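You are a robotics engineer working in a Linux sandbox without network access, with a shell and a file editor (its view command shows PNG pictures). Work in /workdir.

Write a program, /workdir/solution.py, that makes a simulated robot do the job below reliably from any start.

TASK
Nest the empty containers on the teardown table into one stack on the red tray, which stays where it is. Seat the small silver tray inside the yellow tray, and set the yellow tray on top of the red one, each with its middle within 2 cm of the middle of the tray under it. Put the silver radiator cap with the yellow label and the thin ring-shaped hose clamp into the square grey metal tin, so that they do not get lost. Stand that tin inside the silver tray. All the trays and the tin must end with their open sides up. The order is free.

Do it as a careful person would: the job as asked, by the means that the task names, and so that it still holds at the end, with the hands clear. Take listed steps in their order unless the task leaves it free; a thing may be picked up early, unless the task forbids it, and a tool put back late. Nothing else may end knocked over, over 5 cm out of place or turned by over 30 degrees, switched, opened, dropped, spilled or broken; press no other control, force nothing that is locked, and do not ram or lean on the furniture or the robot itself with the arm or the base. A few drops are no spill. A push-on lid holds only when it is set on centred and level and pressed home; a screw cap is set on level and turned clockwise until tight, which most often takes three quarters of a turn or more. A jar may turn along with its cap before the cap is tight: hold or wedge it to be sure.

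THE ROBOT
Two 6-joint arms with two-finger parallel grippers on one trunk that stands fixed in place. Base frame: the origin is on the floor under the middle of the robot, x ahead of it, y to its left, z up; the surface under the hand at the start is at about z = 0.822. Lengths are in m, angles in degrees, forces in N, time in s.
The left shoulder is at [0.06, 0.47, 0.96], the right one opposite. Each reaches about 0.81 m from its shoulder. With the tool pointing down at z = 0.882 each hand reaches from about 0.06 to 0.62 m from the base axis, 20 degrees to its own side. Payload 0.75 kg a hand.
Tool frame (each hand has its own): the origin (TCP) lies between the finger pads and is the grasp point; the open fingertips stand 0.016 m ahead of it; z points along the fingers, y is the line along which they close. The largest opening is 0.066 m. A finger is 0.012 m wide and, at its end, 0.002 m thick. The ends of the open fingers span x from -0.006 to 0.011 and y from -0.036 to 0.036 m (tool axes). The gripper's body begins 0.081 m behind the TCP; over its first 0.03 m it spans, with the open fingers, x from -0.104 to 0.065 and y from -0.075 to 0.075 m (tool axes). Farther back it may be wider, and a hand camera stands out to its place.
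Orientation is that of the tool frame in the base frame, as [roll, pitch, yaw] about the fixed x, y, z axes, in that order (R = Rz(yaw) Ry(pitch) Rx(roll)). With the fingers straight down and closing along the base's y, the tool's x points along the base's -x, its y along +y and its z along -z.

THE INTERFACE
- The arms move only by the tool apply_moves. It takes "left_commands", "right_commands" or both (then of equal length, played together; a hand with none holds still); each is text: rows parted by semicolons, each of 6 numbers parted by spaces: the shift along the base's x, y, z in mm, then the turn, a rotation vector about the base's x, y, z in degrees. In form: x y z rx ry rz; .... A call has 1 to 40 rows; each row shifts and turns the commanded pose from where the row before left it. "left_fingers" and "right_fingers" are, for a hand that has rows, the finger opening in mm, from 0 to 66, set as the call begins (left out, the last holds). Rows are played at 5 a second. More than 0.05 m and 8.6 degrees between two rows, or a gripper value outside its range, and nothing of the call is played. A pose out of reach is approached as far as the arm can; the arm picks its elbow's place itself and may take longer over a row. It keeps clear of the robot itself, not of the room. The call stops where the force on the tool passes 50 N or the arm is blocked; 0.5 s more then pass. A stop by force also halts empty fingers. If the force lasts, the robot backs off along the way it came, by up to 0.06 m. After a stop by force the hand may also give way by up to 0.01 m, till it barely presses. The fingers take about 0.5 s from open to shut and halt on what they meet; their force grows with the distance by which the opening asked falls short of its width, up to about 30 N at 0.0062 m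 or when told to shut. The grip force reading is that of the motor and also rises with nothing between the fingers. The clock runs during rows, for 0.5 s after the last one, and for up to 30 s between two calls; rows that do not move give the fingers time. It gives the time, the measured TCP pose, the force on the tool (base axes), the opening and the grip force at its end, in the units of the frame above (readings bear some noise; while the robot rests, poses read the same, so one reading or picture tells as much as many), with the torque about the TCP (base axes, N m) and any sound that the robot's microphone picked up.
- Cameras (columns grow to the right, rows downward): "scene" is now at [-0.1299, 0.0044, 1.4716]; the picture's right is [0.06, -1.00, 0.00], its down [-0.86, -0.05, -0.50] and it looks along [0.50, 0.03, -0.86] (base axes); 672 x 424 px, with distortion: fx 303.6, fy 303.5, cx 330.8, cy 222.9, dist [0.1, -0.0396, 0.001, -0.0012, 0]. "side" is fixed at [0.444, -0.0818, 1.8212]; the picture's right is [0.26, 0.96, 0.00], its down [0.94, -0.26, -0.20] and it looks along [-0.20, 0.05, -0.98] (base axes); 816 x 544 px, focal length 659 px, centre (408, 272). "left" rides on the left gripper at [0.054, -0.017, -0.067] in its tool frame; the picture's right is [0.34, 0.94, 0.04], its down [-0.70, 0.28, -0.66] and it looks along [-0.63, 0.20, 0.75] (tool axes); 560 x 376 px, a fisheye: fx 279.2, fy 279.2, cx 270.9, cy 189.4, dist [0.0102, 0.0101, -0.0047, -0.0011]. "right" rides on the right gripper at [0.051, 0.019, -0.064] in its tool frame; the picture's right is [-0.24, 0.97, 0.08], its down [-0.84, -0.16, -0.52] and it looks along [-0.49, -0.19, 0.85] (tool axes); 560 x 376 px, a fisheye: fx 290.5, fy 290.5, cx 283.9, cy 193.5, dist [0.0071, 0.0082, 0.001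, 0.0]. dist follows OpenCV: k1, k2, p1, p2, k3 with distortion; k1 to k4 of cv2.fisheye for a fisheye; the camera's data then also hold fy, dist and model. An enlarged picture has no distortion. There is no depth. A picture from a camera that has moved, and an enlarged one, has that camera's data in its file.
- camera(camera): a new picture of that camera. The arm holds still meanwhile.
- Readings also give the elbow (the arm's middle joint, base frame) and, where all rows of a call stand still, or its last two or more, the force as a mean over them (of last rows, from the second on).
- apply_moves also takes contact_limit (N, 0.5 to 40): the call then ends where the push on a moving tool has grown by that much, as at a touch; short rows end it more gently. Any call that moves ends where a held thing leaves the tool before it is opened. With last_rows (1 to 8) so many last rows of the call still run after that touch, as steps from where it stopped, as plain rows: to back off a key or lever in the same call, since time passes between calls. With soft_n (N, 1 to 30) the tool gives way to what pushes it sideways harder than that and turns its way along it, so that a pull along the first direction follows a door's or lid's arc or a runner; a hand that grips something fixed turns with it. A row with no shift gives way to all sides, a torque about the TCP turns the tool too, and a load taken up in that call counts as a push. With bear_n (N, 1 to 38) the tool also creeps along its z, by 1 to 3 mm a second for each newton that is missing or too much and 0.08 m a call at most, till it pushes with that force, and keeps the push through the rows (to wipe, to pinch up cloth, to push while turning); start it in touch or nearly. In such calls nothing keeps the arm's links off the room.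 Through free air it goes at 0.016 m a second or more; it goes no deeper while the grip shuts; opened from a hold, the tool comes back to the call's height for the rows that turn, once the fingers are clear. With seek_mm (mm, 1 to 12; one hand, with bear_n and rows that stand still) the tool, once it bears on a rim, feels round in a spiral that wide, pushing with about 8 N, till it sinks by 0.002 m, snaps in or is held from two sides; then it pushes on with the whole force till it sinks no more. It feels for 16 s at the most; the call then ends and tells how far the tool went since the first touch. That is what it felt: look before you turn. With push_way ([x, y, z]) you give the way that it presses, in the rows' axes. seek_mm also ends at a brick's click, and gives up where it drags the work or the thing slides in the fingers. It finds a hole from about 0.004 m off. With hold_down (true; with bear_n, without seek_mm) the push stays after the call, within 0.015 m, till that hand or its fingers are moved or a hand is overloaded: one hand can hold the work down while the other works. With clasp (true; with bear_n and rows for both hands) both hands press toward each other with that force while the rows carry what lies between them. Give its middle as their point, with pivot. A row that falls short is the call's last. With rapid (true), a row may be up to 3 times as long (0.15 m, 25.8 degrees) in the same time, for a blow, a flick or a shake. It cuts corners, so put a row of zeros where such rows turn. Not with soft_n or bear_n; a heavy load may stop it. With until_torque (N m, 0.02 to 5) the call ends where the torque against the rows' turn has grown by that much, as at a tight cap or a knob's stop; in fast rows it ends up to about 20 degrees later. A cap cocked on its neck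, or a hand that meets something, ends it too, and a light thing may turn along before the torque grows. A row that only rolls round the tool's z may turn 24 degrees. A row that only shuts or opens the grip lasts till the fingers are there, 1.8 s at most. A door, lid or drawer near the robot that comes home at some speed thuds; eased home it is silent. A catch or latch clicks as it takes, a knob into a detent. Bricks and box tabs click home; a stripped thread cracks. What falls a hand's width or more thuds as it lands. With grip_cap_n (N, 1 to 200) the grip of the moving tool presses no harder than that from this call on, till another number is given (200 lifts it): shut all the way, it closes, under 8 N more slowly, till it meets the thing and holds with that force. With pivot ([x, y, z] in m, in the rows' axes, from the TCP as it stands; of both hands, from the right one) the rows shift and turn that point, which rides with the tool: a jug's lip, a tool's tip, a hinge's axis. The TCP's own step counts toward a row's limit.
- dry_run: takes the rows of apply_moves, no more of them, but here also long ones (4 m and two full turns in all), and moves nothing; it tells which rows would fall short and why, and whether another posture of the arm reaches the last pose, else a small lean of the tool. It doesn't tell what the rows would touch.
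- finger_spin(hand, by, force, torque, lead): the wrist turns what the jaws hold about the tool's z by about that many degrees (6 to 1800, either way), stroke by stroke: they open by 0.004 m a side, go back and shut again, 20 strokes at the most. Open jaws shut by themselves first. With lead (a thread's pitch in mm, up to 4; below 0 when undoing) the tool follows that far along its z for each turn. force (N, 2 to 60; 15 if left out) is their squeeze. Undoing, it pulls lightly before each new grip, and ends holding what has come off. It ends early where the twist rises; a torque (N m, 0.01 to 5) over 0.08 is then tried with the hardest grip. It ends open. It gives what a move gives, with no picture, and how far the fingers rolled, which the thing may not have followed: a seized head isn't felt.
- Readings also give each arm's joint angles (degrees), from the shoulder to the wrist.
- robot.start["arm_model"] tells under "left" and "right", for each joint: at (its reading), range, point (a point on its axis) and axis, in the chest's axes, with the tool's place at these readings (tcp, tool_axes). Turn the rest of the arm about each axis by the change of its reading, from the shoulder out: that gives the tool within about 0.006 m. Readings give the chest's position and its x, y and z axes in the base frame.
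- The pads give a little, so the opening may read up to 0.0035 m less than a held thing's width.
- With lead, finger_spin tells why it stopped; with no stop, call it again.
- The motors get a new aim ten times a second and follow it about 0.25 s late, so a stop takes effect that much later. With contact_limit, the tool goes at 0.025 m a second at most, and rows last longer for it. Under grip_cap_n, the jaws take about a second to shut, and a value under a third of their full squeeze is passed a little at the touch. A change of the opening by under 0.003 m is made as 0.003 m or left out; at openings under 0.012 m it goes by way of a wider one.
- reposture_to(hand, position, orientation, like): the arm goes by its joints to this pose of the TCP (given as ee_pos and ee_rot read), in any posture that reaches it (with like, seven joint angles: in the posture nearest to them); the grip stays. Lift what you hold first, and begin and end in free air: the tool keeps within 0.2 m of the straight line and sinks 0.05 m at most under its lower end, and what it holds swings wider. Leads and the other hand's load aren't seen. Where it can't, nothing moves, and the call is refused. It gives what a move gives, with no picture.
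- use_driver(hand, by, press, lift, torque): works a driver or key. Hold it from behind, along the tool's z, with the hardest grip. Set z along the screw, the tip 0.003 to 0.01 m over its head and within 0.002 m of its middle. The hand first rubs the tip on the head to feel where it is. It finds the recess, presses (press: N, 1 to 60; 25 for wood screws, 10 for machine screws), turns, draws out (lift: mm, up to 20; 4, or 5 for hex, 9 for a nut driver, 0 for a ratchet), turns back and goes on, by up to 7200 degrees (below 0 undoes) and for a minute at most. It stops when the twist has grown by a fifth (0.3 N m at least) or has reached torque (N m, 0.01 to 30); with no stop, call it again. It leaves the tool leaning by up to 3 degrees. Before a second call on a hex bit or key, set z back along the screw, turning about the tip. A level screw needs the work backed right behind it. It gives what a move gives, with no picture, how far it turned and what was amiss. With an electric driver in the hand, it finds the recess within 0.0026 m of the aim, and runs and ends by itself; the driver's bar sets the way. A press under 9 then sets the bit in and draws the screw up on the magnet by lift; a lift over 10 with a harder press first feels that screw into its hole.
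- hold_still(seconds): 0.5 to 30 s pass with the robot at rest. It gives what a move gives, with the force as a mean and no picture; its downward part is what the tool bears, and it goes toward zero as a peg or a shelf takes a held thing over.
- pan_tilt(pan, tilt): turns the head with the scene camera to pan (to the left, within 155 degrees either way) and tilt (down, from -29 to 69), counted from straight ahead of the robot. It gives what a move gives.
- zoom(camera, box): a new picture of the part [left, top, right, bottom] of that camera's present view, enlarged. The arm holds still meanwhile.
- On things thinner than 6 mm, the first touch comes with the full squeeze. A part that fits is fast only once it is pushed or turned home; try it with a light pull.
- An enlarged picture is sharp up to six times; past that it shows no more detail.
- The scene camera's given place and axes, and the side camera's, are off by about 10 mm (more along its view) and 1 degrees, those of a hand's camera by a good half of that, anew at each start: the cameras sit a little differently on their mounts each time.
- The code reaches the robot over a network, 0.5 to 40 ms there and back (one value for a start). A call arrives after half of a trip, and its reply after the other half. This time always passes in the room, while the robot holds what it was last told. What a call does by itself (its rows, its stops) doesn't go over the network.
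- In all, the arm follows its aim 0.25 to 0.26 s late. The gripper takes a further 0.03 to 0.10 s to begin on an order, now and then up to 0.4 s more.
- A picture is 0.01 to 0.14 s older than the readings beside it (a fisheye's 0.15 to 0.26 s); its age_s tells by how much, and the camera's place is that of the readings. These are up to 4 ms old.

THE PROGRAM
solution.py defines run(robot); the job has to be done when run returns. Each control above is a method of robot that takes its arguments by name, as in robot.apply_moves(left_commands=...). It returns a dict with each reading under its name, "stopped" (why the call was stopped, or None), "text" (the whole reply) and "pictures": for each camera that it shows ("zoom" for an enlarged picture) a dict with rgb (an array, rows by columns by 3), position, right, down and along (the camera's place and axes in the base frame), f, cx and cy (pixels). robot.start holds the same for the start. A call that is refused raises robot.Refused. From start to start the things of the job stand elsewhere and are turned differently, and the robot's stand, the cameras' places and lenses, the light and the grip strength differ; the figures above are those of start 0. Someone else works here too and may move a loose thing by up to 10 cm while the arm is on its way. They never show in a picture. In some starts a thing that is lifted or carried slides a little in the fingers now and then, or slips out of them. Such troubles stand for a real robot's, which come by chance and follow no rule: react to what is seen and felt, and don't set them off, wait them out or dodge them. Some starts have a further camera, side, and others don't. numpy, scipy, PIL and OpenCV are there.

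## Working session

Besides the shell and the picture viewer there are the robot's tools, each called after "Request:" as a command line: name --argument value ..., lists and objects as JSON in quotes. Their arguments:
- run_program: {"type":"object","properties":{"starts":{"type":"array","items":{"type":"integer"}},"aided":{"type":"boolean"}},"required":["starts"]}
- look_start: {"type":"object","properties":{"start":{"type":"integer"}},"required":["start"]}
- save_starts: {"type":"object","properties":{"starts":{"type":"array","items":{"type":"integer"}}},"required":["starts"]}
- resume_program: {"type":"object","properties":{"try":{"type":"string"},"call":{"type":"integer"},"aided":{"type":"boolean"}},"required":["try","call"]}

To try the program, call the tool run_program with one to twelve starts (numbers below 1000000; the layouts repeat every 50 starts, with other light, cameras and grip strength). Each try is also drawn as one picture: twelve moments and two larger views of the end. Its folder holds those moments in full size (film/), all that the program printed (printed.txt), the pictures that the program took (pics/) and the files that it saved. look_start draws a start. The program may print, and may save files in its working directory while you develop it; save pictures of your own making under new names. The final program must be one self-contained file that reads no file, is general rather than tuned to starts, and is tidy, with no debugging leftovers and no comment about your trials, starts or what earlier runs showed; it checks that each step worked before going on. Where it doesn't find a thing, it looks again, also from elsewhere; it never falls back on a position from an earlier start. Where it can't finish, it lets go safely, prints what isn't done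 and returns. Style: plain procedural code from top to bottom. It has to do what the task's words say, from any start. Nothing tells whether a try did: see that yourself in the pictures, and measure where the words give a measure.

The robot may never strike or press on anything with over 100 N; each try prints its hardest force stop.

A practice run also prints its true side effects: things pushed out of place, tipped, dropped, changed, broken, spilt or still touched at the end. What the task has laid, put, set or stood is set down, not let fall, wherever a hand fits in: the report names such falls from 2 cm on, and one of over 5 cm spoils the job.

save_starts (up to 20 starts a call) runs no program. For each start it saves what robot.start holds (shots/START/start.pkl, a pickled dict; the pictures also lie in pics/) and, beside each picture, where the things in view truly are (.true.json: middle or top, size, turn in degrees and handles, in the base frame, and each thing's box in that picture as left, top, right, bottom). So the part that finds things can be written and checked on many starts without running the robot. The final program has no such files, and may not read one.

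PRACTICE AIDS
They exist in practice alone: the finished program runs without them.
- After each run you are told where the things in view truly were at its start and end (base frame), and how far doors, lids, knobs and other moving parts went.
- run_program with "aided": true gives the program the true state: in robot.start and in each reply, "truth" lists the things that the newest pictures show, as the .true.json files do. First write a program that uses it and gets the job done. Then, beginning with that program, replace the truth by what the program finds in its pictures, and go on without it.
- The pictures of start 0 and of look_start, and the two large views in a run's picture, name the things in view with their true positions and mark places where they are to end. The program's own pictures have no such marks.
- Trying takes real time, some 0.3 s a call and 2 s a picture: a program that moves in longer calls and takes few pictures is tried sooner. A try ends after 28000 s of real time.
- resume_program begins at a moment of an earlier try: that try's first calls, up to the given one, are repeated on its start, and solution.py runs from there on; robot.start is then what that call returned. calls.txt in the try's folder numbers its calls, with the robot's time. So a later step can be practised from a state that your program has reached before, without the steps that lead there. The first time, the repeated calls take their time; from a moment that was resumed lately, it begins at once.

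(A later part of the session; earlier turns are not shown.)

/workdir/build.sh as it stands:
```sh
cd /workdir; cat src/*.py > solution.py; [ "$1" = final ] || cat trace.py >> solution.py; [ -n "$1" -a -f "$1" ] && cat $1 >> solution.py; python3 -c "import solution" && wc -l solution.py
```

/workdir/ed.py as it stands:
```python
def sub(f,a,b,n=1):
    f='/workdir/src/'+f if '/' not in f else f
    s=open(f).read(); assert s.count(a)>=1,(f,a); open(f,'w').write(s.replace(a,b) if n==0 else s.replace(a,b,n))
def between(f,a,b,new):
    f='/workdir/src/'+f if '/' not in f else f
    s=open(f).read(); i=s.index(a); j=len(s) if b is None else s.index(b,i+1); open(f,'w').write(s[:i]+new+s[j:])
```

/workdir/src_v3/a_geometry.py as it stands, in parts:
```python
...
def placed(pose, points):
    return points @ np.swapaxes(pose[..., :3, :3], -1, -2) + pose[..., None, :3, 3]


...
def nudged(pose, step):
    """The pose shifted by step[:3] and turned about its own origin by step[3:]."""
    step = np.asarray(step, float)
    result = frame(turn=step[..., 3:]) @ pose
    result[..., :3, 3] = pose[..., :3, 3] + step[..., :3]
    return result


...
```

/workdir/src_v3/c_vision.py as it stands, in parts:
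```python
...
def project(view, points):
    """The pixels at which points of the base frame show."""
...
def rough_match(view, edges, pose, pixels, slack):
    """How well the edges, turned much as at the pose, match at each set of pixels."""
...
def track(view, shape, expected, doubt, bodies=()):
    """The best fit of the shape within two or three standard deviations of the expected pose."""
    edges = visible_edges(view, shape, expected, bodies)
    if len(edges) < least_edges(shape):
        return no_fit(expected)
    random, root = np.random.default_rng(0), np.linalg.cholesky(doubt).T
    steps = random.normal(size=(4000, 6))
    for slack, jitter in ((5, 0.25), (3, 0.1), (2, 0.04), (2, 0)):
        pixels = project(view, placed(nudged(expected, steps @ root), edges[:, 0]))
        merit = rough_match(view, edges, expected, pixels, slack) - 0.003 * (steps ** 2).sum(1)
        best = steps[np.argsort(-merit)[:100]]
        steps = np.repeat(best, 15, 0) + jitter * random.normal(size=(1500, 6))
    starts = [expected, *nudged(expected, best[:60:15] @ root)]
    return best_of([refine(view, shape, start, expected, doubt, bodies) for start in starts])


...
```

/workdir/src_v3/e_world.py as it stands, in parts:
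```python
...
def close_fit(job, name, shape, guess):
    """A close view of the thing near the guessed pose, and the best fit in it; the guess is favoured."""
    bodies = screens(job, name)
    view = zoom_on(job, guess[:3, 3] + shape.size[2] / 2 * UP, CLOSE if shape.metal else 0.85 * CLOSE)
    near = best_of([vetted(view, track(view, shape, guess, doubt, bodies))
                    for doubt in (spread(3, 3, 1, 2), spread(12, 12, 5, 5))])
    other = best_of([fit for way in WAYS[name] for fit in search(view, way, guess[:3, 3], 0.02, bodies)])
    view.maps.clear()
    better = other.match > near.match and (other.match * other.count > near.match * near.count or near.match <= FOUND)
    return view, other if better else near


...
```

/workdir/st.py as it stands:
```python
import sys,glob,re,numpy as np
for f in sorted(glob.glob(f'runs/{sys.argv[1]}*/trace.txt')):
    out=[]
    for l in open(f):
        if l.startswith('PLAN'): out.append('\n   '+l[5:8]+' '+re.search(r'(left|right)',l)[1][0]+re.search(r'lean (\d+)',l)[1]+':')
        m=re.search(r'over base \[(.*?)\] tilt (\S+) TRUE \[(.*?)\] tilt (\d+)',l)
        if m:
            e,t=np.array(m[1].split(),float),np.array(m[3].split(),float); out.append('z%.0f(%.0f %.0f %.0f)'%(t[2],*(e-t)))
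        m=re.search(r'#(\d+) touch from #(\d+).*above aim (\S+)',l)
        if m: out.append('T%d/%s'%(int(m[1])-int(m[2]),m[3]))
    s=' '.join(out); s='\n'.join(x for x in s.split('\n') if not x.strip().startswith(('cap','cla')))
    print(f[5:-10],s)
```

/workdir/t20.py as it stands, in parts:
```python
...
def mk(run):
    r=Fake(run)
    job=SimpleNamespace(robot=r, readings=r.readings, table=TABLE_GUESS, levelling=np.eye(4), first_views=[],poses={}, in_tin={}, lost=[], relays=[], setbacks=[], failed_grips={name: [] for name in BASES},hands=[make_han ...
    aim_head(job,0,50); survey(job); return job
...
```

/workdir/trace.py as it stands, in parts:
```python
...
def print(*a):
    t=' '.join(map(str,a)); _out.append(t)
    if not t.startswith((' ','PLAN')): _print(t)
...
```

Request:
run_program --starts '[56,58,61,63,73,52,65,67,69,54,57,75]' --aided true

```text
start 56: the program ran to its end; ended at 455 s after 227 calls; force stops 0; side effects: none; picture: runs/017_start56/film.png
truly, at the start (base frame, m): bolt tray middle [0.333, 0.046, 0.834], turned -92.0 degrees; sorting tray middle [0.466, 0.173, 0.84], turned -85.0 degrees; parts tray middle [0.523, -0.086, 0.84], turned 75.0 degrees; radiator cap middle [0.321, -0.304, 0.832], turned -101.0 degrees; screw tin middle [0.448, -0.391, 0.855], turned 65.0 degrees; hose clamp middle [0.347, -0.091, 0.826], turned -70.0 degrees; fitted oil filter middle [0.648, -0.202, 0.91], turned -112.0 degrees; oil filter housing middle [0.648, -0.202, 0.843], turned -112.0 degrees; wiring harness middle [0.573, -0.578, 0.847], turned -84.0 degrees
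truly, at the end (base frame, m): bolt tray middle [0.519, -0.083, 0.878], turned -115.0 degrees; sorting tray middle [0.522, -0.084, 0.88], turned -115.0 degrees; parts tray middle [0.523, -0.086, 0.84], turned 75.0 degrees; radiator cap middle [0.517, -0.084, 0.884], turned -72.0 degrees; screw tin middle [0.515, -0.082, 0.903], turned 64.0 degrees; hose clamp middle [0.518, -0.098, 0.901], turned -81.0 degrees; camshaft middle [0.266, -0.765, 0.844], turned -95.0 degrees; wiring harness middle [0.314, -0.806, 0.857], turned -95.0 degrees; wiring harness middle [0.573, -0.578, 0.847], turned -84.0 degrees; timing cover middle [0.475, -0.793, 0.865], turned -115.0 degrees; valve spring middle [0.612, 0.429, 0.846], turned 155.0 degrees
Done.
calls 227 pictures 126 cpu 130

start 58: the program did not end by itself; ended at 143 s after 40 calls; force stops 0; side effects: none; picture: runs/017_start58/film.png
truly, at the start (base frame, m): bolt tray middle [0.329, 0.045, 0.833], turned -95.0 degrees; sorting tray middle [0.475, 0.062, 0.839], turned -94.0 degrees; parts tray middle [0.446, -0.178, 0.839], turned 156.0 degrees; radiator cap middle [0.325, -0.342, 0.831], turned -36.0 degrees; screw tin middle [0.451, -0.41, 0.854], turned 88.0 degrees; hose clamp middle [0.286, -0.135, 0.825], turned -62.0 degrees; fitted oil filter middle [0.632, -0.318, 0.909], turned -79.0 degrees; oil filter housing middle [0.632, -0.318, 0.842], turned -79.0 degrees; piston tray middle [0.63, 0.132, 0.834], turned -94.0 degrees
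truly, at the end (base frame, m): bolt tray middle [0.329, 0.045, 0.833], turned -95.0 degrees; sorting tray middle [0.475, 0.062, 0.839], turned -94.0 degrees; parts tray middle [0.446, -0.178, 0.839], turned 156.0 degrees; radiator cap middle [0.448, -0.407, 0.835], turned -45.0 degrees; screw tin middle [0.449, -0.413, 0.854], turned 88.0 degrees; hose clamp middle [0.286, -0.135, 0.825], turned -62.0 degrees; camshaft middle [0.252, -0.828, 0.843], turned -94.0 degrees; wiring harness middle [0.3, -0.869, 0.856], turned -94.0 degrees; valve spring middle [0.569, 0.389, 0.845], turned 152.0 degrees; rocker arm middle [0.597, 0.461, 0.829], turned -119.0 degrees; wiring harness middle [0.577, -0.649, 0.846], turned -80.0 degrees; timing cover middle [0.461, -0.853, 0.864], turned -114.0 degrees

start 61: the program ran to its end; ended at 441 s after 221 calls; force stops 0; side effects: none; picture: runs/017_start61/film.png
truly, at the start (base frame, m): bolt tray middle [0.303, 0.147, 0.826], turned -90.0 degrees; sorting tray middle [0.447, 0.272, 0.832], turned -95.0 degrees; parts tray middle [0.42, -0.074, 0.832], turned 64.0 degrees; radiator cap middle [0.377, -0.373, 0.825], turned 88.0 degrees; screw tin middle [0.375, -0.278, 0.847], turned 75.0 degrees; hose clamp middle [0.288, -0.049, 0.818], turned 36.0 degrees; fitted oil filter middle [0.613, -0.215, 0.903], turned -108.0 degrees; oil filter housing middle [0.613, -0.215, 0.835], turned -108.0 degrees; piston tray middle [0.595, 0.185, 0.827], turned -100.0 degrees; coolant tank cap middle [0.704, -0.045, 0.934], turned -107.0 degrees
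truly, at the end (base frame, m): bolt tray middle [0.42, -0.072, 0.87], turned -105.0 degrees; sorting tray middle [0.422, -0.073, 0.872], turned -106.0 degrees; parts tray middle [0.42, -0.074, 0.832], turned 64.0 degrees; radiator cap middle [0.42, -0.071, 0.877], turned 121.0 degrees; screw tin middle [0.418, -0.072, 0.895], turned 76.0 degrees; hose clamp middle [0.415, -0.068, 0.894], turned 32.0 degrees; camshaft middle [0.286, -0.796, 0.837], turned -90.0 degrees; wiring harness middle [0.336, -0.833, 0.85], turned -90.0 degrees; valve spring middle [0.525, 0.425, 0.838], turned 165.0 degrees; rocker arm middle [0.54, 0.522, 0.823], turned -90.0 degrees; timing cover middle [0.496, -0.807, 0.858], turned -110.0 degrees; relay middle [0.583, 0.398, 0.831], turned 166.0 degrees
Done.
calls 221 pictures 125 cpu 126

start 63: the program ran to its end; ended at 524 s after 256 calls; force stops 0; side effects: none; picture: runs/017_start63/film.png
truly, at the start (base frame, m): bolt tray middle [0.345, 0.197, 0.842], turned -87.0 degrees; sorting tray middle [0.492, 0.169, 0.848], turned -92.0 degrees; parts tray middle [0.506, -0.082, 0.848], turned -79.0 degrees; radiator cap middle [0.526, -0.241, 0.841], turned 87.0 degrees; screw tin middle [0.51, -0.38, 0.863], turned 84.0 degrees; hose clamp middle [0.368, -0.022, 0.834], turned -138.0 degrees; fitted oil filter middle [0.683, -0.149, 0.918], turned -72.0 degrees
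truly, at the end (base frame, m): bolt tray middle [0.508, -0.075, 0.886], turned -90.0 degrees; sorting tray middle [0.51, -0.076, 0.888], turned -90.0 degrees; parts tray middle [0.506, -0.082, 0.848], turned -79.0 degrees; radiator cap middle [0.502, -0.07, 0.893], turned 34.0 degrees; screw tin middle [0.507, -0.077, 0.911], turned 89.0 degrees; hose clamp middle [0.503, -0.082, 0.911], turned -138.0 degrees; camshaft middle [0.408, -0.778, 0.852], turned -86.0 degrees; wiring harness middle [0.461, -0.812, 0.866], turned -86.0 degrees; valve spring middle [0.567, 0.41, 0.854], turned -118.0 degrees; rocker arm middle [0.572, 0.547, 0.838], turned -111.0 degrees; relay middle [0.59, 0.471, 0.846], turned -161.0 degrees
the clamp is not where it was
Done.
calls 256 pictures 145 cpu 140

start 73: the program ran to its end; ended at 456 s after 229 calls; force stops 0; side effects: none; picture: runs/017_start73/film.png
truly, at the start (base frame, m): bolt tray middle [0.374, 0.088, 0.825], turned -87.0 degrees; sorting tray middle [0.46, 0.298, 0.831], turned -93.0 degrees; parts tray middle [0.51, -0.019, 0.831], turned -91.0 degrees; radiator cap middle [0.423, -0.211, 0.824], turned -49.0 degrees; screw tin middle [0.585, -0.214, 0.846], turned -86.0 degrees; hose clamp middle [0.358, -0.084, 0.817], turned 91.0 degrees
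truly, at the end (base frame, m): bolt tray middle [0.509, -0.023, 0.869], turned -82.0 degrees; sorting tray middle [0.51, -0.02, 0.871], turned -82.0 degrees; parts tray middle [0.51, -0.019, 0.831], turned -91.0 degrees; radiator cap middle [0.511, -0.02, 0.876], turned 10.0 degrees; screw tin middle [0.51, -0.026, 0.894], turned -82.0 degrees; hose clamp middle [0.517, -0.024, 0.893], turned 9.0 degrees; camshaft middle [0.432, -0.732, 0.835], turned -85.0 degrees; valve spring middle [0.553, 0.493, 0.837], turned -159.0 degrees; wiring harness middle [0.485, -0.765, 0.849], turned -85.0 degrees; rocker arm middle [0.57, 0.595, 0.822], turned -110.0 degrees; maxi fuse middle [0.577, 0.435, 0.816], turned -146.0 degrees
Done.
calls 229 pictures 125 cpu 123

start 52: the program ran to its end; ended at 527 s after 267 calls; force stops 0; side effects: none; picture: runs/017_start52/film.png
truly, at the start (base frame, m): bolt tray middle [0.376, 0.269, 0.833], turned -99.0 degrees; sorting tray middle [0.512, 0.183, 0.839], turned -105.0 degrees; parts tray middle [0.496, -0.12, 0.839], turned 74.0 degrees; radiator cap middle [0.335, -0.243, 0.831], turned 87.0 degrees; screw tin middle [0.515, -0.297, 0.854], turned -90.0 degrees; hose clamp middle [0.348, -0.005, 0.825], turned -117.0 degrees; fitted oil filter middle [0.7, -0.263, 0.909], turned -140.0 degrees; oil filter housing middle [0.7, -0.263, 0.842], turned -140.0 degrees; wiring harness middle [0.594, -0.536, 0.846], turned -78.0 degrees
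truly, at the end (base frame, m): bolt tray middle [0.499, -0.122, 0.877], turned -96.0 degrees; sorting tray middle [0.498, -0.122, 0.879], turned -96.0 degrees; parts tray middle [0.496, -0.12, 0.839], turned 74.0 degrees; radiator cap middle [0.497, -0.122, 0.883], turned 39.0 degrees; screw tin middle [0.499, -0.121, 0.902], turned -96.0 degrees; hose clamp middle [0.498, -0.123, 0.901], turned -139.0 degrees; camshaft middle [0.283, -0.759, 0.843], turned -95.0 degrees; wiring harness middle [0.33, -0.8, 0.857], turned -95.0 degrees; timing cover middle [0.491, -0.786, 0.864], turned -115.0 degrees; wiring harness middle [0.594, -0.536, 0.846], turned -78.0 degrees
Done.
calls 267 pictures 149 cpu 138

start 65: the program ran to its end; ended at 697 s after 337 calls; force stops 0; side effects: none; picture: runs/017_start65/film.png
truly, at the start (base frame, m): bolt tray middle [0.375, 0.117, 0.825], turned -90.0 degrees; sorting tray middle [0.529, 0.275, 0.831], turned -98.0 degrees; parts tray middle [0.478, -0.154, 0.831], turned -7.0 degrees; radiator cap middle [0.32, -0.272, 0.824], turned -141.0 degrees; screw tin middle [0.428, -0.325, 0.846], turned 144.0 degrees; hose clamp middle [0.35, -0.058, 0.817], turned 126.0 degrees; fitted oil filter middle [0.697, -0.189, 0.902], turned -108.0 degrees
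truly, at the end (base frame, m): bolt tray middle [0.48, -0.155, 0.869], turned -18.0 degrees; sorting tray middle [0.48, -0.155, 0.871], turned 163.0 degrees; parts tray middle [0.478, -0.154, 0.831], turned -7.0 degrees; radiator cap middle [0.473, -0.157, 0.876], turned -153.0 degrees; screw tin middle [0.476, -0.154, 0.894], turned 162.0 degrees; hose clamp middle [0.472, -0.157, 0.893], turned 116.0 degrees; camshaft middle [0.28, -0.758, 0.835], turned -95.0 degrees; wiring harness middle [0.327, -0.799, 0.849], turned -95.0 degrees; wiring harness middle [0.536, -0.576, 0.839], turned -29.0 degrees; timing cover middle [0.488, -0.786, 0.857], turned -115.0 degrees; valve spring middle [0.595, 0.442, 0.837], turned 154.0 degrees
the cap is not where it was
the silver tray has slid in the fingers
the silver tray is put back
stopped in row 9 (right hand): the held thing left the tool; the commanded pose is now the measured one
Done.
calls 337 pictures 187 cpu 173

start 67: the program ran to its end; ended at 544 s after 265 calls; force stops 0; side effects: none; picture: runs/017_start67/film.png
truly, at the start (base frame, m): bolt tray middle [0.322, 0.087, 0.836], turned -81.0 degrees; sorting tray middle [0.451, 0.22, 0.842], turned -80.0 degrees; parts tray middle [0.484, -0.155, 0.842], turned -54.0 degrees; radiator cap middle [0.339, -0.314, 0.835], turned 38.0 degrees; screw tin middle [0.515, -0.353, 0.857], turned 17.0 degrees; hose clamp middle [0.323, -0.087, 0.828], turned 68.0 degrees; fitted oil filter middle [0.672, -0.143, 0.912], turned -72.0 degrees; piston tray middle [0.613, 0.234, 0.837], turned -87.0 degrees
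truly, at the end (base frame, m): bolt tray middle [0.486, -0.154, 0.88], turned -63.0 degrees; sorting tray middle [0.487, -0.153, 0.882], turned -63.0 degrees; parts tray middle [0.484, -0.155, 0.842], turned -54.0 degrees; radiator cap middle [0.489, -0.159, 0.887], turned 69.0 degrees; screw tin middle [0.485, -0.155, 0.905], turned 27.0 degrees; hose clamp middle [0.483, -0.145, 0.903], turned 74.0 degrees; camshaft middle [0.353, -0.765, 0.846], turned -87.0 degrees; wiring harness middle [0.405, -0.799, 0.86], turned -87.0 degrees; valve spring middle [0.517, 0.452, 0.848], turned 144.0 degrees; rocker arm middle [0.54, 0.557, 0.832], turned -112.0 degrees; maxi fuse middle [0.53, 0.363, 0.826], turned -139.0 degrees; flange bolt middle [0.599, 0.539, 0.829], turned -53.0 degrees; flange bolt middle [0.587, 0.595, 0.829], turned -172.0 degrees; relay middle [0.604, 0.422, 0.84], turned 121.0 degrees
Done.
calls 265 pictures 149 cpu 155

start 69: the program ran to its end; ended at 553 s after 262 calls; force stops 0; side effects: none; picture: runs/017_start69/film.png
truly, at the start (base frame, m): bolt tray middle [0.329, 0.085, 0.839], turned -92.0 degrees; sorting tray middle [0.468, 0.247, 0.845], turned -91.0 degrees; parts tray middle [0.499, -0.104, 0.845], turned 75.0 degrees; radiator cap middle [0.319, -0.376, 0.838], turned -144.0 degrees; screw tin middle [0.432, -0.327, 0.86], turned 28.0 degrees; hose clamp middle [0.326, -0.041, 0.831], turned 154.0 degrees; fitted oil filter middle [0.66, -0.255, 0.916], turned -123.0 degrees; oil filter housing middle [0.66, -0.255, 0.848], turned -123.0 degrees; coolant tank cap middle [0.709, -0.051, 0.947], turned -136.0 degrees
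truly, at the end (base frame, m): bolt tray middle [0.5, -0.104, 0.883], turned -86.0 degrees; sorting tray middle [0.499, -0.104, 0.885], turned -85.0 degrees; parts tray middle [0.499, -0.104, 0.845], turned 75.0 degrees; radiator cap middle [0.505, -0.107, 0.89], turned -130.0 degrees; screw tin middle [0.501, -0.106, 0.908], turned 5.0 degrees; hose clamp middle [0.491, -0.102, 0.907], turned 141.0 degrees; camshaft middle [0.297, -0.792, 0.85], turned -92.0 degrees; wiring harness middle [0.347, -0.83, 0.863], turned -92.0 degrees; valve spring middle [0.548, 0.39, 0.851], turned 139.0 degrees; wiring harness middle [0.577, -0.578, 0.853], turned -79.0 degrees
the cap is not where it was
stopped in row 12 (left hand): the held thing left the tool; the commanded pose is now the measured one
Done.
calls 262 pictures 149 cpu 157

start 54: the program did not end by itself; ended at 145 s after 40 calls; force stops 0; side effects: none; picture: runs/017_start54/film.png
truly, at the start (base frame, m): bolt tray middle [0.308, 0.043, 0.826], turned -95.0 degrees; sorting tray middle [0.449, 0.223, 0.832], turned -89.0 degrees; parts tray middle [0.436, -0.166, 0.832], turned -28.0 degrees; radiator cap middle [0.301, -0.326, 0.825], turned 7.0 degrees; screw tin middle [0.404, -0.46, 0.847], turned 5.0 degrees; hose clamp middle [0.28, -0.222, 0.818], turned -11.0 degrees; fitted oil filter middle [0.6, -0.284, 0.902], turned -109.0 degrees; oil filter housing middle [0.6, -0.284, 0.835], turned -109.0 degrees; piston tray middle [0.61, 0.138, 0.827], turned -94.0 degrees
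truly, at the end (base frame, m): bolt tray middle [0.308, 0.043, 0.826], turned -95.0 degrees; sorting tray middle [0.449, 0.223, 0.832], turned -89.0 degrees; parts tray middle [0.436, -0.166, 0.832], turned -28.0 degrees; radiator cap middle [0.402, -0.462, 0.829], turned 50.0 degrees; screw tin middle [0.406, -0.464, 0.847], turned 6.0 degrees; hose clamp middle [0.28, -0.222, 0.818], turned -11.0 degrees; camshaft middle [0.234, -0.823, 0.836], turned -94.0 degrees; wiring harness middle [0.282, -0.863, 0.85], turned -94.0 degrees; valve spring middle [0.536, 0.371, 0.838], turned -148.0 degrees; rocker arm middle [0.576, 0.467, 0.822], turned -119.0 degrees; wiring harness middle [0.571, -0.597, 0.839], turned -120.0 degrees; timing cover middle [0.468, -0.829, 0.857], turned -119.0 degrees; valve lifter middle [0.611, 0.623, 0.825], turned 44.0 degrees

start 57: the program did not end by itself; ended at 104 s after 20 calls; force stops 0; side effects: none; picture: runs/017_start57/film.png
truly, at the start (base frame, m): bolt tray middle [0.375, 0.127, 0.839], turned -86.0 degrees; sorting tray middle [0.516, 0.235, 0.845], turned -88.0 degrees; parts tray middle [0.541, -0.054, 0.845], turned 106.0 degrees; radiator cap middle [0.423, -0.293, 0.838], turned -94.0 degrees; screw tin middle [0.54, -0.225, 0.86], turned -170.0 degrees; hose clamp middle [0.373, -0.105, 0.831], turned 88.0 degrees; fitted oil filter middle [0.721, -0.17, 0.916], turned -89.0 degrees
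truly, at the end (base frame, m): bolt tray middle [0.375, 0.127, 0.839], turned -86.0 degrees; sorting tray middle [0.516, 0.235, 0.845], turned -88.0 degrees; parts tray middle [0.541, -0.054, 0.845], turned 106.0 degrees; radiator cap middle [0.474, -0.373, 0.838], turned -95.0 degrees; screw tin middle [0.54, -0.225, 0.86], turned -170.0 degrees; hose clamp middle [0.373, -0.105, 0.831], turned 88.0 degrees; fitted oil filter middle [0.721, -0.17, 0.916], turned -89.0 degrees; wiring harness middle [0.666, -0.483, 0.853], turned -23.0 degrees; oil filter housing middle [0.721, -0.17, 0.848], turned -89.0 degrees; valve spring middle [0.577, 0.514, 0.851], turned -130.0 degrees; maxi fuse middle [0.58, 0.44, 0.83], turned -121.0 degrees; rocker arm middle [0.594, 0.585, 0.836], turned -113.0 degrees; relay middle [0.639, 0.496, 0.844], turned 163.0 degrees
the cap is not where it was

start 75: the program ran to its end; ended at 445 s after 222 calls; force stops 0; side effects: none; picture: runs/017_start75/film.png
truly, at the start (base frame, m): bolt tray middle [0.324, 0.086, 0.84], turned -89.0 degrees; sorting tray middle [0.461, 0.087, 0.846], turned -91.0 degrees; parts tray middle [0.459, -0.16, 0.846], turned 178.0 degrees; radiator cap middle [0.301, -0.337, 0.839], turned -119.0 degrees; screw tin middle [0.5, -0.418, 0.861], turned -89.0 degrees; hose clamp middle [0.299, -0.155, 0.832], turned -115.0 degrees; valve spring middle [0.554, 0.4, 0.852], turned 162.0 degrees; fitted oil filter middle [0.619, -0.319, 0.916], turned -44.0 degrees; rocker arm middle [0.588, 0.469, 0.836], turned -118.0 degrees; maxi fuse middle [0.575, 0.303, 0.83], turned -130.0 degrees; flange bolt middle [0.639, 0.502, 0.832], turned -178.0 degrees; flange bolt middle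 [0.644, 0.439, 0.832], turned -108.0 degrees; oil filter housing middle [0.619, -0.319, 0.849], turned -44.0 degrees; relay middle [0.627, 0.337, 0.844], turned 135.0 degrees; valve lifter middle [0.621, 0.625, 0.839], turned 45.0 degrees; piston middle [0.677, 0.594, 0.855], turned 161.0 degrees
truly, at the end (base frame, m): bolt tray middle [0.461, -0.165, 0.884], turned -173.0 degrees; sorting tray middle [0.463, -0.163, 0.886], turned -173.0 degrees; parts tray middle [0.459, -0.16, 0.846], turned 178.0 degrees; radiator cap middle [0.46, -0.17, 0.891], turned -127.0 degrees; screw tin middle [0.457, -0.166, 0.909], turned -83.0 degrees; hose clamp middle [0.454, -0.17, 0.908], turned -128.0 degrees; camshaft middle [0.266, -0.827, 0.85], turned -93.0 degrees; wiring harness middle [0.315, -0.867, 0.864], turned -93.0 degrees; valve spring middle [0.554, 0.4, 0.852], turned 162.0 degrees; rocker arm middle [0.588, 0.469, 0.836], turned -118.0 degrees; wiring harness middle [0.574, -0.615, 0.853], turned -81.0 degrees; timing cover middle [0.475, -0.848, 0.871], turned -113.0 degrees; valve lifter middle [0.621, 0.625, 0.839], turned 45.0 degrees
Done.
calls 222 pictures 125 cpu 131
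```

```bash
cd /workdir; for s in 58 54 57; do echo == $s; ls -la --time-style=full-iso runs/017_start$s | tail -n +4 | cut -c24-; tail -4 runs/017_start$s/calls.txt | cut -c1-120; cat runs/017_start$s/printed.txt; done; free -m; cat /sys/fs/cgroup/memory.max /sys/fs/cgroup/memory.peak /sys/fs/cgroup/memory.events 2>/dev/null
```

```text
== 58
nt     739 1970-01-01 00:00:00.000000000 +0000 calls.txt
nt    4096 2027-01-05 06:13:17.483384859 +0000 film
nt 1675234 1970-01-01 00:00:00.000000000 +0000 film.png
nt    4096 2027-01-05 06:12:59.431282631 +0000 pics
nt       0 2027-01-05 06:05:10.267361567 +0000 printed.txt
nt   71218 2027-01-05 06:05:09.976383960 +0000 solution.py
37 139.0 s zoom
38 140.1 s zoom
39 141.5 s zoom
40 142.6 s zoom
== 54
nt     741 1970-01-01 00:00:00.000000000 +0000 calls.txt
nt    4096 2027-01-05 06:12:09.067381589 +0000 film
nt 1596262 1970-01-01 00:00:00.000000000 +0000 film.png
nt    4096 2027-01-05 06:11:45.447380460 +0000 pics
nt       0 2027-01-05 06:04:19.316131170 +0000 printed.txt
nt   71218 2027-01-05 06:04:19.031332106 +0000 solution.py
37 139.9 s zoom
38 141.2 s zoom
39 143.3 s zoom
40 145.0 s zoom
== 57
nt     350 1970-01-01 00:00:00.000000000 +0000 calls.txt
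nt    4096 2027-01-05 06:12:39.107383025 +0000 film
nt 1613232 1970-01-01 00:00:00.000000000 +0000 film.png
nt    4096 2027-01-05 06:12:26.247400273 +0000 pics
nt      28 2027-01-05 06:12:27.023382447 +0000 printed.txt
nt   71218 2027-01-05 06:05:59.623013969 +0000 solution.py
17 93.3 s camera
18 98.4 s apply_moves
19 98.4 s camera
20 103.5 s apply_moves
the cap is not where it was
               total        used        free      shared  buff/cache   available
Mem:            3983         353        3528          13         333        3629
Swap:              0           0           0
```

```bash
cd /workdir && cat > t23.py <<'E'
from t20 import *
import resource,dev,t20
rss=lambda: resource.getrusage(0).ru_maxrss>>10
def wrap(n):
    f=getattr(dev,n)
    def w(*a,**k):
        b=rss(); r=f(*a,**k)
        if rss()>b+3: print(n,b,rss())
        return r
    setattr(dev,n,w)
for n in('track','search','map_clutter','overview'): wrap(n)
print(rss()); job=mk('017_start56'); print(rss(),time.process_time())
E
OMP_NUM_THREADS=1 python3 t23.py
```

```text
80
track 99 125
search 127 134
track 135 160
track 160 180
track 182 200
track 200 235
235 45.147875762
```

```bash
cd /workdir && python3 - <<'E'
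from ed import *
sub('c_vision.py','''        pixels = project(view, placed(nudged(expected, steps @ root), edges[:, 0]))
        merit = rough_match(view, edges, expected, pixels, slack) - 0.003 * (steps ** 2).sum(1)
        best = steps[np.argsort(-merit)[:100]]
''','''        matches = [rough_match(view, edges, expected, project(view, placed(batch, edges[:, 0])), slack)
                   for batch in np.split(nudged(expected, steps @ root), len(steps) // 500)]
        best = steps[np.argsort(0.003 * (steps ** 2).sum(1) - np.concatenate(matches))[:100]]
''')
sub('c_vision.py','''    starts = [expected, *nudged''','''    view.maps.clear()
    starts = [expected, *nudged''')
E
OMP_NUM_THREADS=1 python3 t23.py; python3 st.py 017; sh tr.sh 017_start65 "PLAN silver" 200 | grep -v sight | head -90
```

```text
80
track 98 117
track 117 121
search 121 135
track 135 148
search 148 152
track 153 183
183 47.278093578
017_start52 
   yel l42: z97(-5 2 5) z45(-4 1 4) T2/6.0 z42(-4 1 4) 
   sil l0: T2/2.6 
   sil r28: z74(1 1 -1) z57(1 1 -1) z51(0 2 -0) T3/-0.0 z4(1 -1 -1) 
   tin r7: z65(-2 1 6) z30(-0 2 5) z34(0 0 4) T2/3.9 z4(-0 1 1)
017_start56 
   yel l28: z68(3 -1 -0) z46(2 -1 -2) z70(2 -1 -1) z44(2 -0 -2) T3/-1.1 z41(2 -1 -2) 
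   sil r7: z71(2 -1 2) z53(2 -1 1) T2/1.5 z5(1 -1 -1) 
   tin r21: z70(4 -1 0) z41(3 -1 0) T2/1.1 z5(2 -0 0)
017_start61 
   yel l21: z99(0 0 1) z53(-0 0 0) T2/1.0 z41(-1 -0 1) 
   sil l21: z79(4 -1 -4) z58(1 -1 -1) z53(-0 -2 1) T2/2.0 z5(-1 1 1) 
   tin r0: z65(1 1 2) z39(1 -0 1) T2/1.4 z5(2 -0 -1)
017_start63 
   yel l28: z66(-4 1 3) z53(-4 -0 3) z44(-4 -0 3) z48(-3 0 3) T2/2.7 z40(-3 -0 3) 
   sil l42: z69(-3 1 3) z51(-4 -1 4) T2/4.0 z5(-0 -0 3) 
   tin r21: z71(4 -1 -2) z46(2 -0 1) z36(2 -0 3) T2/2.0 z4(-1 2 4)
017_start65 
   yel l14: T2/1.5 
   yel r28: z104(1 1 0) z56(-0 -0 0) z48(0 0 -0) z50(0 0 0) T3/-0.4 z40(0 1 -0) 
   sil r28: T3/-1.6 
   sil r14: 
   sil r21: z73(-0 1 -0) z55(-0 1 0) T2/1.1 z5(-0 0 0) 
   tin r0: z70(5 -2 -5) z45(5 -1 -5) T4/-5.3 z4(4 -2 -3)
017_start67 
   yel l0: T2/1.9 
   yel r28: z96(-4 1 1) z56(-2 1 1) z49(-2 0 1) T3/-0.2 z40(-1 0 0) 
   sil r7: z75(-1 0 0) z53(-1 1 0) T3/-0.7 z4(-0 0 0) 
   tin r0: z65(-0 -0 2) z40(-0 1 1) T2/1.2 z4(0 1 1)
017_start69 
   yel l35: 
   yel l42: z98(2 -0 -1) z54(2 0 -2) T3/-2.1 z41(2 0 -2) 
   sil r14: z74(-0 2 0) z55(-1 2 1) T2/1.9 z4(0 -1 -1) 
   tin r14: z68(0 1 0) z39(0 1 1) T2/1.6 z5(0 1 0)
017_start73 
   yel l21: z98(-2 -1 0) z56(-1 -1 0) z48(-2 -0 1) T3/0.8 z40(-1 -0 1) 
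   sil r21: z76(-1 2 -2) z55(-0 1 0) T2/0.9 z5(1 0 -1) 
   tin r28: z65(0 2 2) z35(1 2 1) z40(0 1 1) T3/1.9 z5(1 1 -1)
017_start75 
   yel r21: z73(-0 -0 -0) z56(-0 1 0) z51(-1 1 1) T2/1.1 z40(-1 0 2) 
   sil r7: z73(1 0 0) z53(1 0 1) T2/2.3 z5(0 -0 -0) 
   tin r0: z64(1 1 1) z39(2 0 1) T3/0.8 z4(1 0 -0)
PLAN silver tray right -> yellow tray lean 28 cost 2.2 carry 32-116 grip [-63.0 3.6 26.2] goal [ 481.1 -156.1 857.0] yaw 161 0s
 #188 move right [ 119.9 634.1 -125.2] miss [ -0.1 2.2 -16.0 0.2 -1.4 -0.5] strain 1.67
 #190 move right [ -0.1 -6.9 -74.1] miss [-0.9 -2.7 0.7 0.2 0.0 0.2] strain 1.03
 #192 move right [ 1.1 2.7 -31.4] miss [-1.6 -1.5 0.4 -0.3 0.1 0.1] strain 0.30
 #194 move right [ 1.2 2.0 -26.3] miss [-0.7 0.5 1.0 0.2 0.1 -0.1] strain 0.23
 #197 move right [ 0.0 0.0 32.1] miss [ -1.7 -2.1 -13.6 -1.3 0.5 0.1] strain 0.29
 #198 grip m0.45 n33 [ 3.4 0.8 -4.2 1.1 -2.1 1.2] open 3.6
 #199 scene silver m0.00 n6 NO [0.0 0.0 0.0 0.0 0.0 0.0]
the silver tray has slid in the fingers
 #200 move right [-1.6 -1.8 0.0] miss [ 0.1 -1.6 -1.0 -0.6 0.1 0.2] strain 0.33
the silver tray is put back
 #201 move right [ 0.0 0.0 -8.0] miss [ 0.1 0.0 0.1 0.6 -0.3 -0.1] strain 0.31
 #204 touch from #201 moved [ 0.0 0.3 -1.9 0.3 -0.2 -0.1] above aim -1.6
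 #206 move right [ 0.0 0.0 137.6] miss [ 2.4 5.9 34.1 4.4 -2.0 -0.0] strain 1.24
 #208 move right [-117.6 -638.4 81.2] miss [ 3.5 -0.2 -8.1 0.0 0.5 0.1] strain 0.00
 #209 fit tin m0.69 w0 [ 426.9 -326.6 809.5] yaw 51.5 tilt 0.2 from guess [ 0.4 -0.0 -0.2 0.1 -0.2 -0.0]
 #210 fit silver tray m0.70 w0 [383.9 111.2 809.4] yaw 87.7 tilt 0.8 from guess [-2.9 -5.2 -4.4 0.4 -0.0 -0.7]
 #214 fit silver tray m0.69 w0 [383.8 111.1 809.4] yaw 87.6 tilt 0.8 from guess [-1.9 -0.9 1.5 -0.7 0.3 -0.5]
 #215 fit yellow tray m0.78 w0 [ 481.2 -156.1 852.8] yaw 161.3 tilt 0.5 from guess [ 0.2 -0.0 -0.2 -0.0 -0.0 0.0]
 #216 fit red tray m0.83 w0 [ 483.6 -156.5 808.4] yaw -8.2 tilt 0.3 from guess [ 0.1 0.0 -0.1 -0.4 0.8 -180.0]
PLAN silver tray right -> yellow tray lean 14 cost 1.5 carry 32-116 grip [-63.0 8.1 24.5] goal [ 481.2 -156.1 856.8] yaw -19 0s
 #218 move right [ 109.2 628.4 -107.2] miss [ -1.8 1.7 -15.5 2.8 -1.2 0.1] strain 1.67
 #220 move right [ 5.7 3.9 -73.8] miss [-2.0 -3.3 -0.9 1.3 -0.7 -0.1] strain 1.19
 #222 move right [ -1.2 2.7 -31.1] miss [-0.6 -0.3 -0.5 -0.2 -0.1 0.1] strain 0.83
 #224 move right [ 0.1 -0.0 -25.7] miss [ 0.1 -0.5 1.7 -0.2 0.0 0.0] strain 0.80
 TEXT 227 stopped in row 9 (right hand): the held thing left the tool; the commanded pose is now the measured one ['stopped in row 9 (right hand): the
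stopped in row 9 (right hand): the held thing left the tool; the commanded pose is now the measured one
 #229 move right [ 0.0 0.0 120.1] miss [ 0.8 3.3 -5.4 7.0 -4.3 0.1] strain 1.67
 #231 move right [-114.0 -632.4 120.7] miss [ 1.9 -1.8 15.7 -1.2 1.6 -0.4] strain 0.00
 #232 fit tin m0.69 w0 [ 426.9 -326.6 809.5] yaw 51.5 tilt 0.2 from guess [ 0.4 -0.0 -0.2 0.1 -0.2 -0.0]
 #233 fit silver tray m0.70 w0 [383.7 109.2 809.8] yaw 87.1 tilt 0.7 from guess [ 1.1 -2.3 -28.6 0.8 -0.7 -0.7]
 #237 fit silver tray m0.70 w0 [383.8 109.3 809.6] yaw 87.1 tilt 0.7 from guess [-1.7 -0.8 1.1 -0.6 0.2 -0.4]
 #238 fit yellow tray m0.78 w0 [ 481.3 -156.1 852.8] yaw 161.3 tilt 0.5 from guess [ 0.1 -0.0 -0.1 0.0 -0.0 -0.0]
 #239 fit red tray m0.83 w0 [ 483.5 -156.5 808.5] yaw -8.2 tilt 0.3 from guess [-0.1 -0.0 0.1 -0.0 0.0 -0.0]
PLAN silver tray right -> yellow tray lean 21 cost 2.6 carry 32-116 grip [-63.0 1.6 26.5] goal [ 481.3 -156.1 856.8] yaw 161 2s
 #241 move right [ 116.9 627.9 -131.0] miss [ -0.6 1.6 -16.1 1.7 -2.5 0.0] strain 1.67
 #243 move right [ -0.7 -3.0 -77.0] miss [-1.5 -2.5 2.5 0.4 -0.0 -0.4] strain 0.99
 #245 move right [ 1.6 2.9 -33.5] miss [ 0.5 -2.6 -0.4 -0.2 -0.1 -0.3] strain 0.39
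 #247 move right [ -1.7 3.1 -24.5] miss [-1.4 0.5 -0.5 -0.2 -0.0 0.3] strain 0.32
 #250 move right [ 0.0 0.0 31.9] miss [ -2.2 -1.0 -11.5 -1.2 0.7 0.2] strain 0.39
 #251 grip m0.52 n27 [-0.6 -0.3 -0.8 -0.5 0.5 0.3] open 3.6
 #252 scene silver m0.73 n32 ok [ 0.4 -1.1 -1.0 -0.2 -0.1 -0.0]
 #253 move right [ 22.8 -35.5 94.7] miss [4.4 5.0 2.2 0.6 0.7 0.1] strain 0.10
 #254 grip m0.49 n27 [-0.2 0.1 -0.1 -0.1 0.2 0.1] open 3.6
 #255 scene silver m0.68 n79 ok [-0.6 0.1 -0.6 -0.0 -0.4 -0.0]
 #256 move right [ 22.8 -34.5 -7.6] miss [-1.1 -0.8 1.9 0.7 0.4 0.1] strain 0.00
 #257 grip m0.48 n28 [-0.4 -0.0 0.2 0.1 0.3 0.2] open 3.6
 #258 scene silver m0.71 n97 ok [-0.9 0.7 -1.5 -0.2 -0.6 -0.1]
 #259 move right [ 24.0 -28.2 -1.9] miss [-0.1 -0.8 1.1 0.3 0.6 -0.2] strain 0.00
 #260 grip m0.51 n27 [ 0.3 -0.0 -0.3 -0.2 -0.1 -0.2] open 3.6
 #261 scene silver m0.70 n99 ok [-2.6 1.1 -0.4 0.2 -0.9 -0.1]
 #262 move right [ 24.0 -27.2 -1.9] miss [-0.5 0.3 0.5 0.0 0.5 0.1] strain 0.00
 #263 grip m0.54 n25 [ 0.1 0.1 -0.1 -0.0 -0.1 -0.1] open 3.6
 #264 scene silver m0.71 n95 ok [ 0.3 0.5 -0.4 0.2 -0.7 -0.4]
 #265 move right [ 20.8 -27.0 0.4] miss [ 1.0 -0.0 1.0 0.7 0.3 -0.0] strain 0.00
 #266 grip m0.57 n25 [ 0.1 0.1 -0.1 0.0 -0.1 -0.0] open 3.6
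 #267 scene silver m0.68 n106 ok [ 0.3 0.8 -0.2 -0.0 -0.4 -0.4]
 #268 move right [ 19.3 -24.0 -1.4] miss [-2.5 -1.7 1.2 0.4 0.5 0.2] strain 0.00
 #269 grip m0.64 n26 [ 0.1 0.1 -0.0 0.0 -0.2 0.1] open 3.6
 #270 scene silver m0.70 n113 ok [ 0.0 -0.4 0.2 0.2 -0.2 0.0]
 #271 move right [ 18.8 -22.1 0.8] miss [ 0.1 -0.2 -0.6 0.5 -0.0 -0.4] strain 0.00
 #272 grip m0.65 n24 [ 0.0 0.0 -0.0 0.0 -0.1 -0.0] open 3.6
 #273 scene silver m0.70 n119 ok [-0.3 -0.2 0.2 0.2 -0.2 0.1]
 #274 move right [ 17.7 -23.6 0.6] miss [ 0.6 0.3 -0.3 0.5 0.5 0.4] strain 0.00
 #275 grip m0.53 n25 [ 0.0 0.1 -0.0 0.1 -0.1 0.0] open 3.6
 #276 scene silver m0.65 n107 ok [-0.4 -1.0 -0.7 0.4 -0.2 -0.2]
 load sil over base [-0.1 -0.3 72.5] tilt 0.9 TRUE [ 0.0 -1.0 73.0] tilt 1
 #277 move right [ -0.0 0.4 -20.0] miss [ 0.1 0.6 3.2 0.2 -0.5 0.1] strain 0.00
 #278 grip m0.53 n25 [ 0.0 -0.0 -0.0 0.0 -0.1 0.0] open 3.6
 #279 scene silver m0.66 n104 ok [ 0.2 -0.1 0.2 0.1 -0.1 -0.0]
 load sil over base [ 0.5 0.6 55.0] tilt 0.6 TRUE [ 1.0 0.0 55.0] tilt 0
 #280 move right [ -0.2 -0.9 -51.9] miss [-1.5 -0.4 1.0 0.1 0.3 -0.3] strain 0.00
 #282 touch from #280 moved [ 1.2 0.2 -0.2 0.3 -0.2 -0.1] above aim 1.1
 #283 grip m0.57 n25 [ 0.2 0.4 -0.2 -0.1 -0.2 -0.1] open 3.6
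 #284 scene silver m0.77 n93 ok [ 0.0 -0.7 -0.3 -0.1 0.1 -0.3]
 load sil over base [-0.5 0.3 5.1] tilt 0.8 TRUE [0.0 0.0 5.0] tilt 1
 #286 move right [ 0.0 0.0 101.1] miss [ 1.9 0.2 -1.1 -0.4 0.6 -0.2] strain 0.01
 #288 move right [-281.4 -399.6 116.4] miss [ 2.2 0.3 17.3 -1.2 -0.7 0.8] strain 0.00
 #289 fit tin m0.69 w0 [ 426.9 -326.6 809.5] yaw 51.5 tilt 0.2 from guess [ 0.4 -0.0 -0.2 0.1 -0.2 0.0]
 #290 fit silver tray m0.76 w0 [ 484.6 -157.0 853.2] yaw 160.4 tilt 0.6 from guess [ 3.8 -1.1 -4.6 -0.5 -1.2 0.0]
 #291 fit yellow tray m0.77 w0 [ 481.5 -155.8 852.9] yaw 161.3 tilt 0.5 from guess [ 0.2 0.3 0.2 -0.0 0.1 0.0]
 #292 fit red tray m0.83 w0 [ 483.8 -156.5 808.3] yaw -8.2 tilt 0.3 from guess [ 0.3 -0.0 -0.2 0.0 -0.0 0.0]
PLAN tin right -> silver tray lean 0 cost 0.0 carry 116-116 grip [-38.0 -4.4 62.0] goal [ 480.8 -156.0 860.8] yaw 70 1s
 #293 move right [ 144.1 220.7 -132.6] miss [-3.2 0.7 -4.4 -1.0 0.7 -0.0] strain 0.00
 #295 move right [ 7.0 -4.4 -41.4] miss [ 0.7 -0.1 1.8 -0.1 -0.0 0.0] strain 0.00
 #297 move right [ -2.0 0.4 -34.1] miss [-0.2 -0.8 -0.2 -0.2 -0.4 0.0] strain 0.00
 #299 move right [ -0.6 2.4 -30.6] miss [-1.0 1.2 0.2 0.2 0.1 -0.0] strain 0.00
 #302 move right [ 0.0 0.0 116.1] miss [ 0.2 -0.1 -5.5 -0.5 0.8 0.1] strain 0.00
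 #303 grip m0.61 n32 [-0.3 -0.6 -5.1 -0.7 -0.1 0.1] open 3.0
 #304 scene tin m0.73 n90 ok [ 0.5 0.1 0.3 0.2 -0.2 0.2]
```

```bash
cd /workdir && sh build.sh
```

```text
1439 solution.py
```

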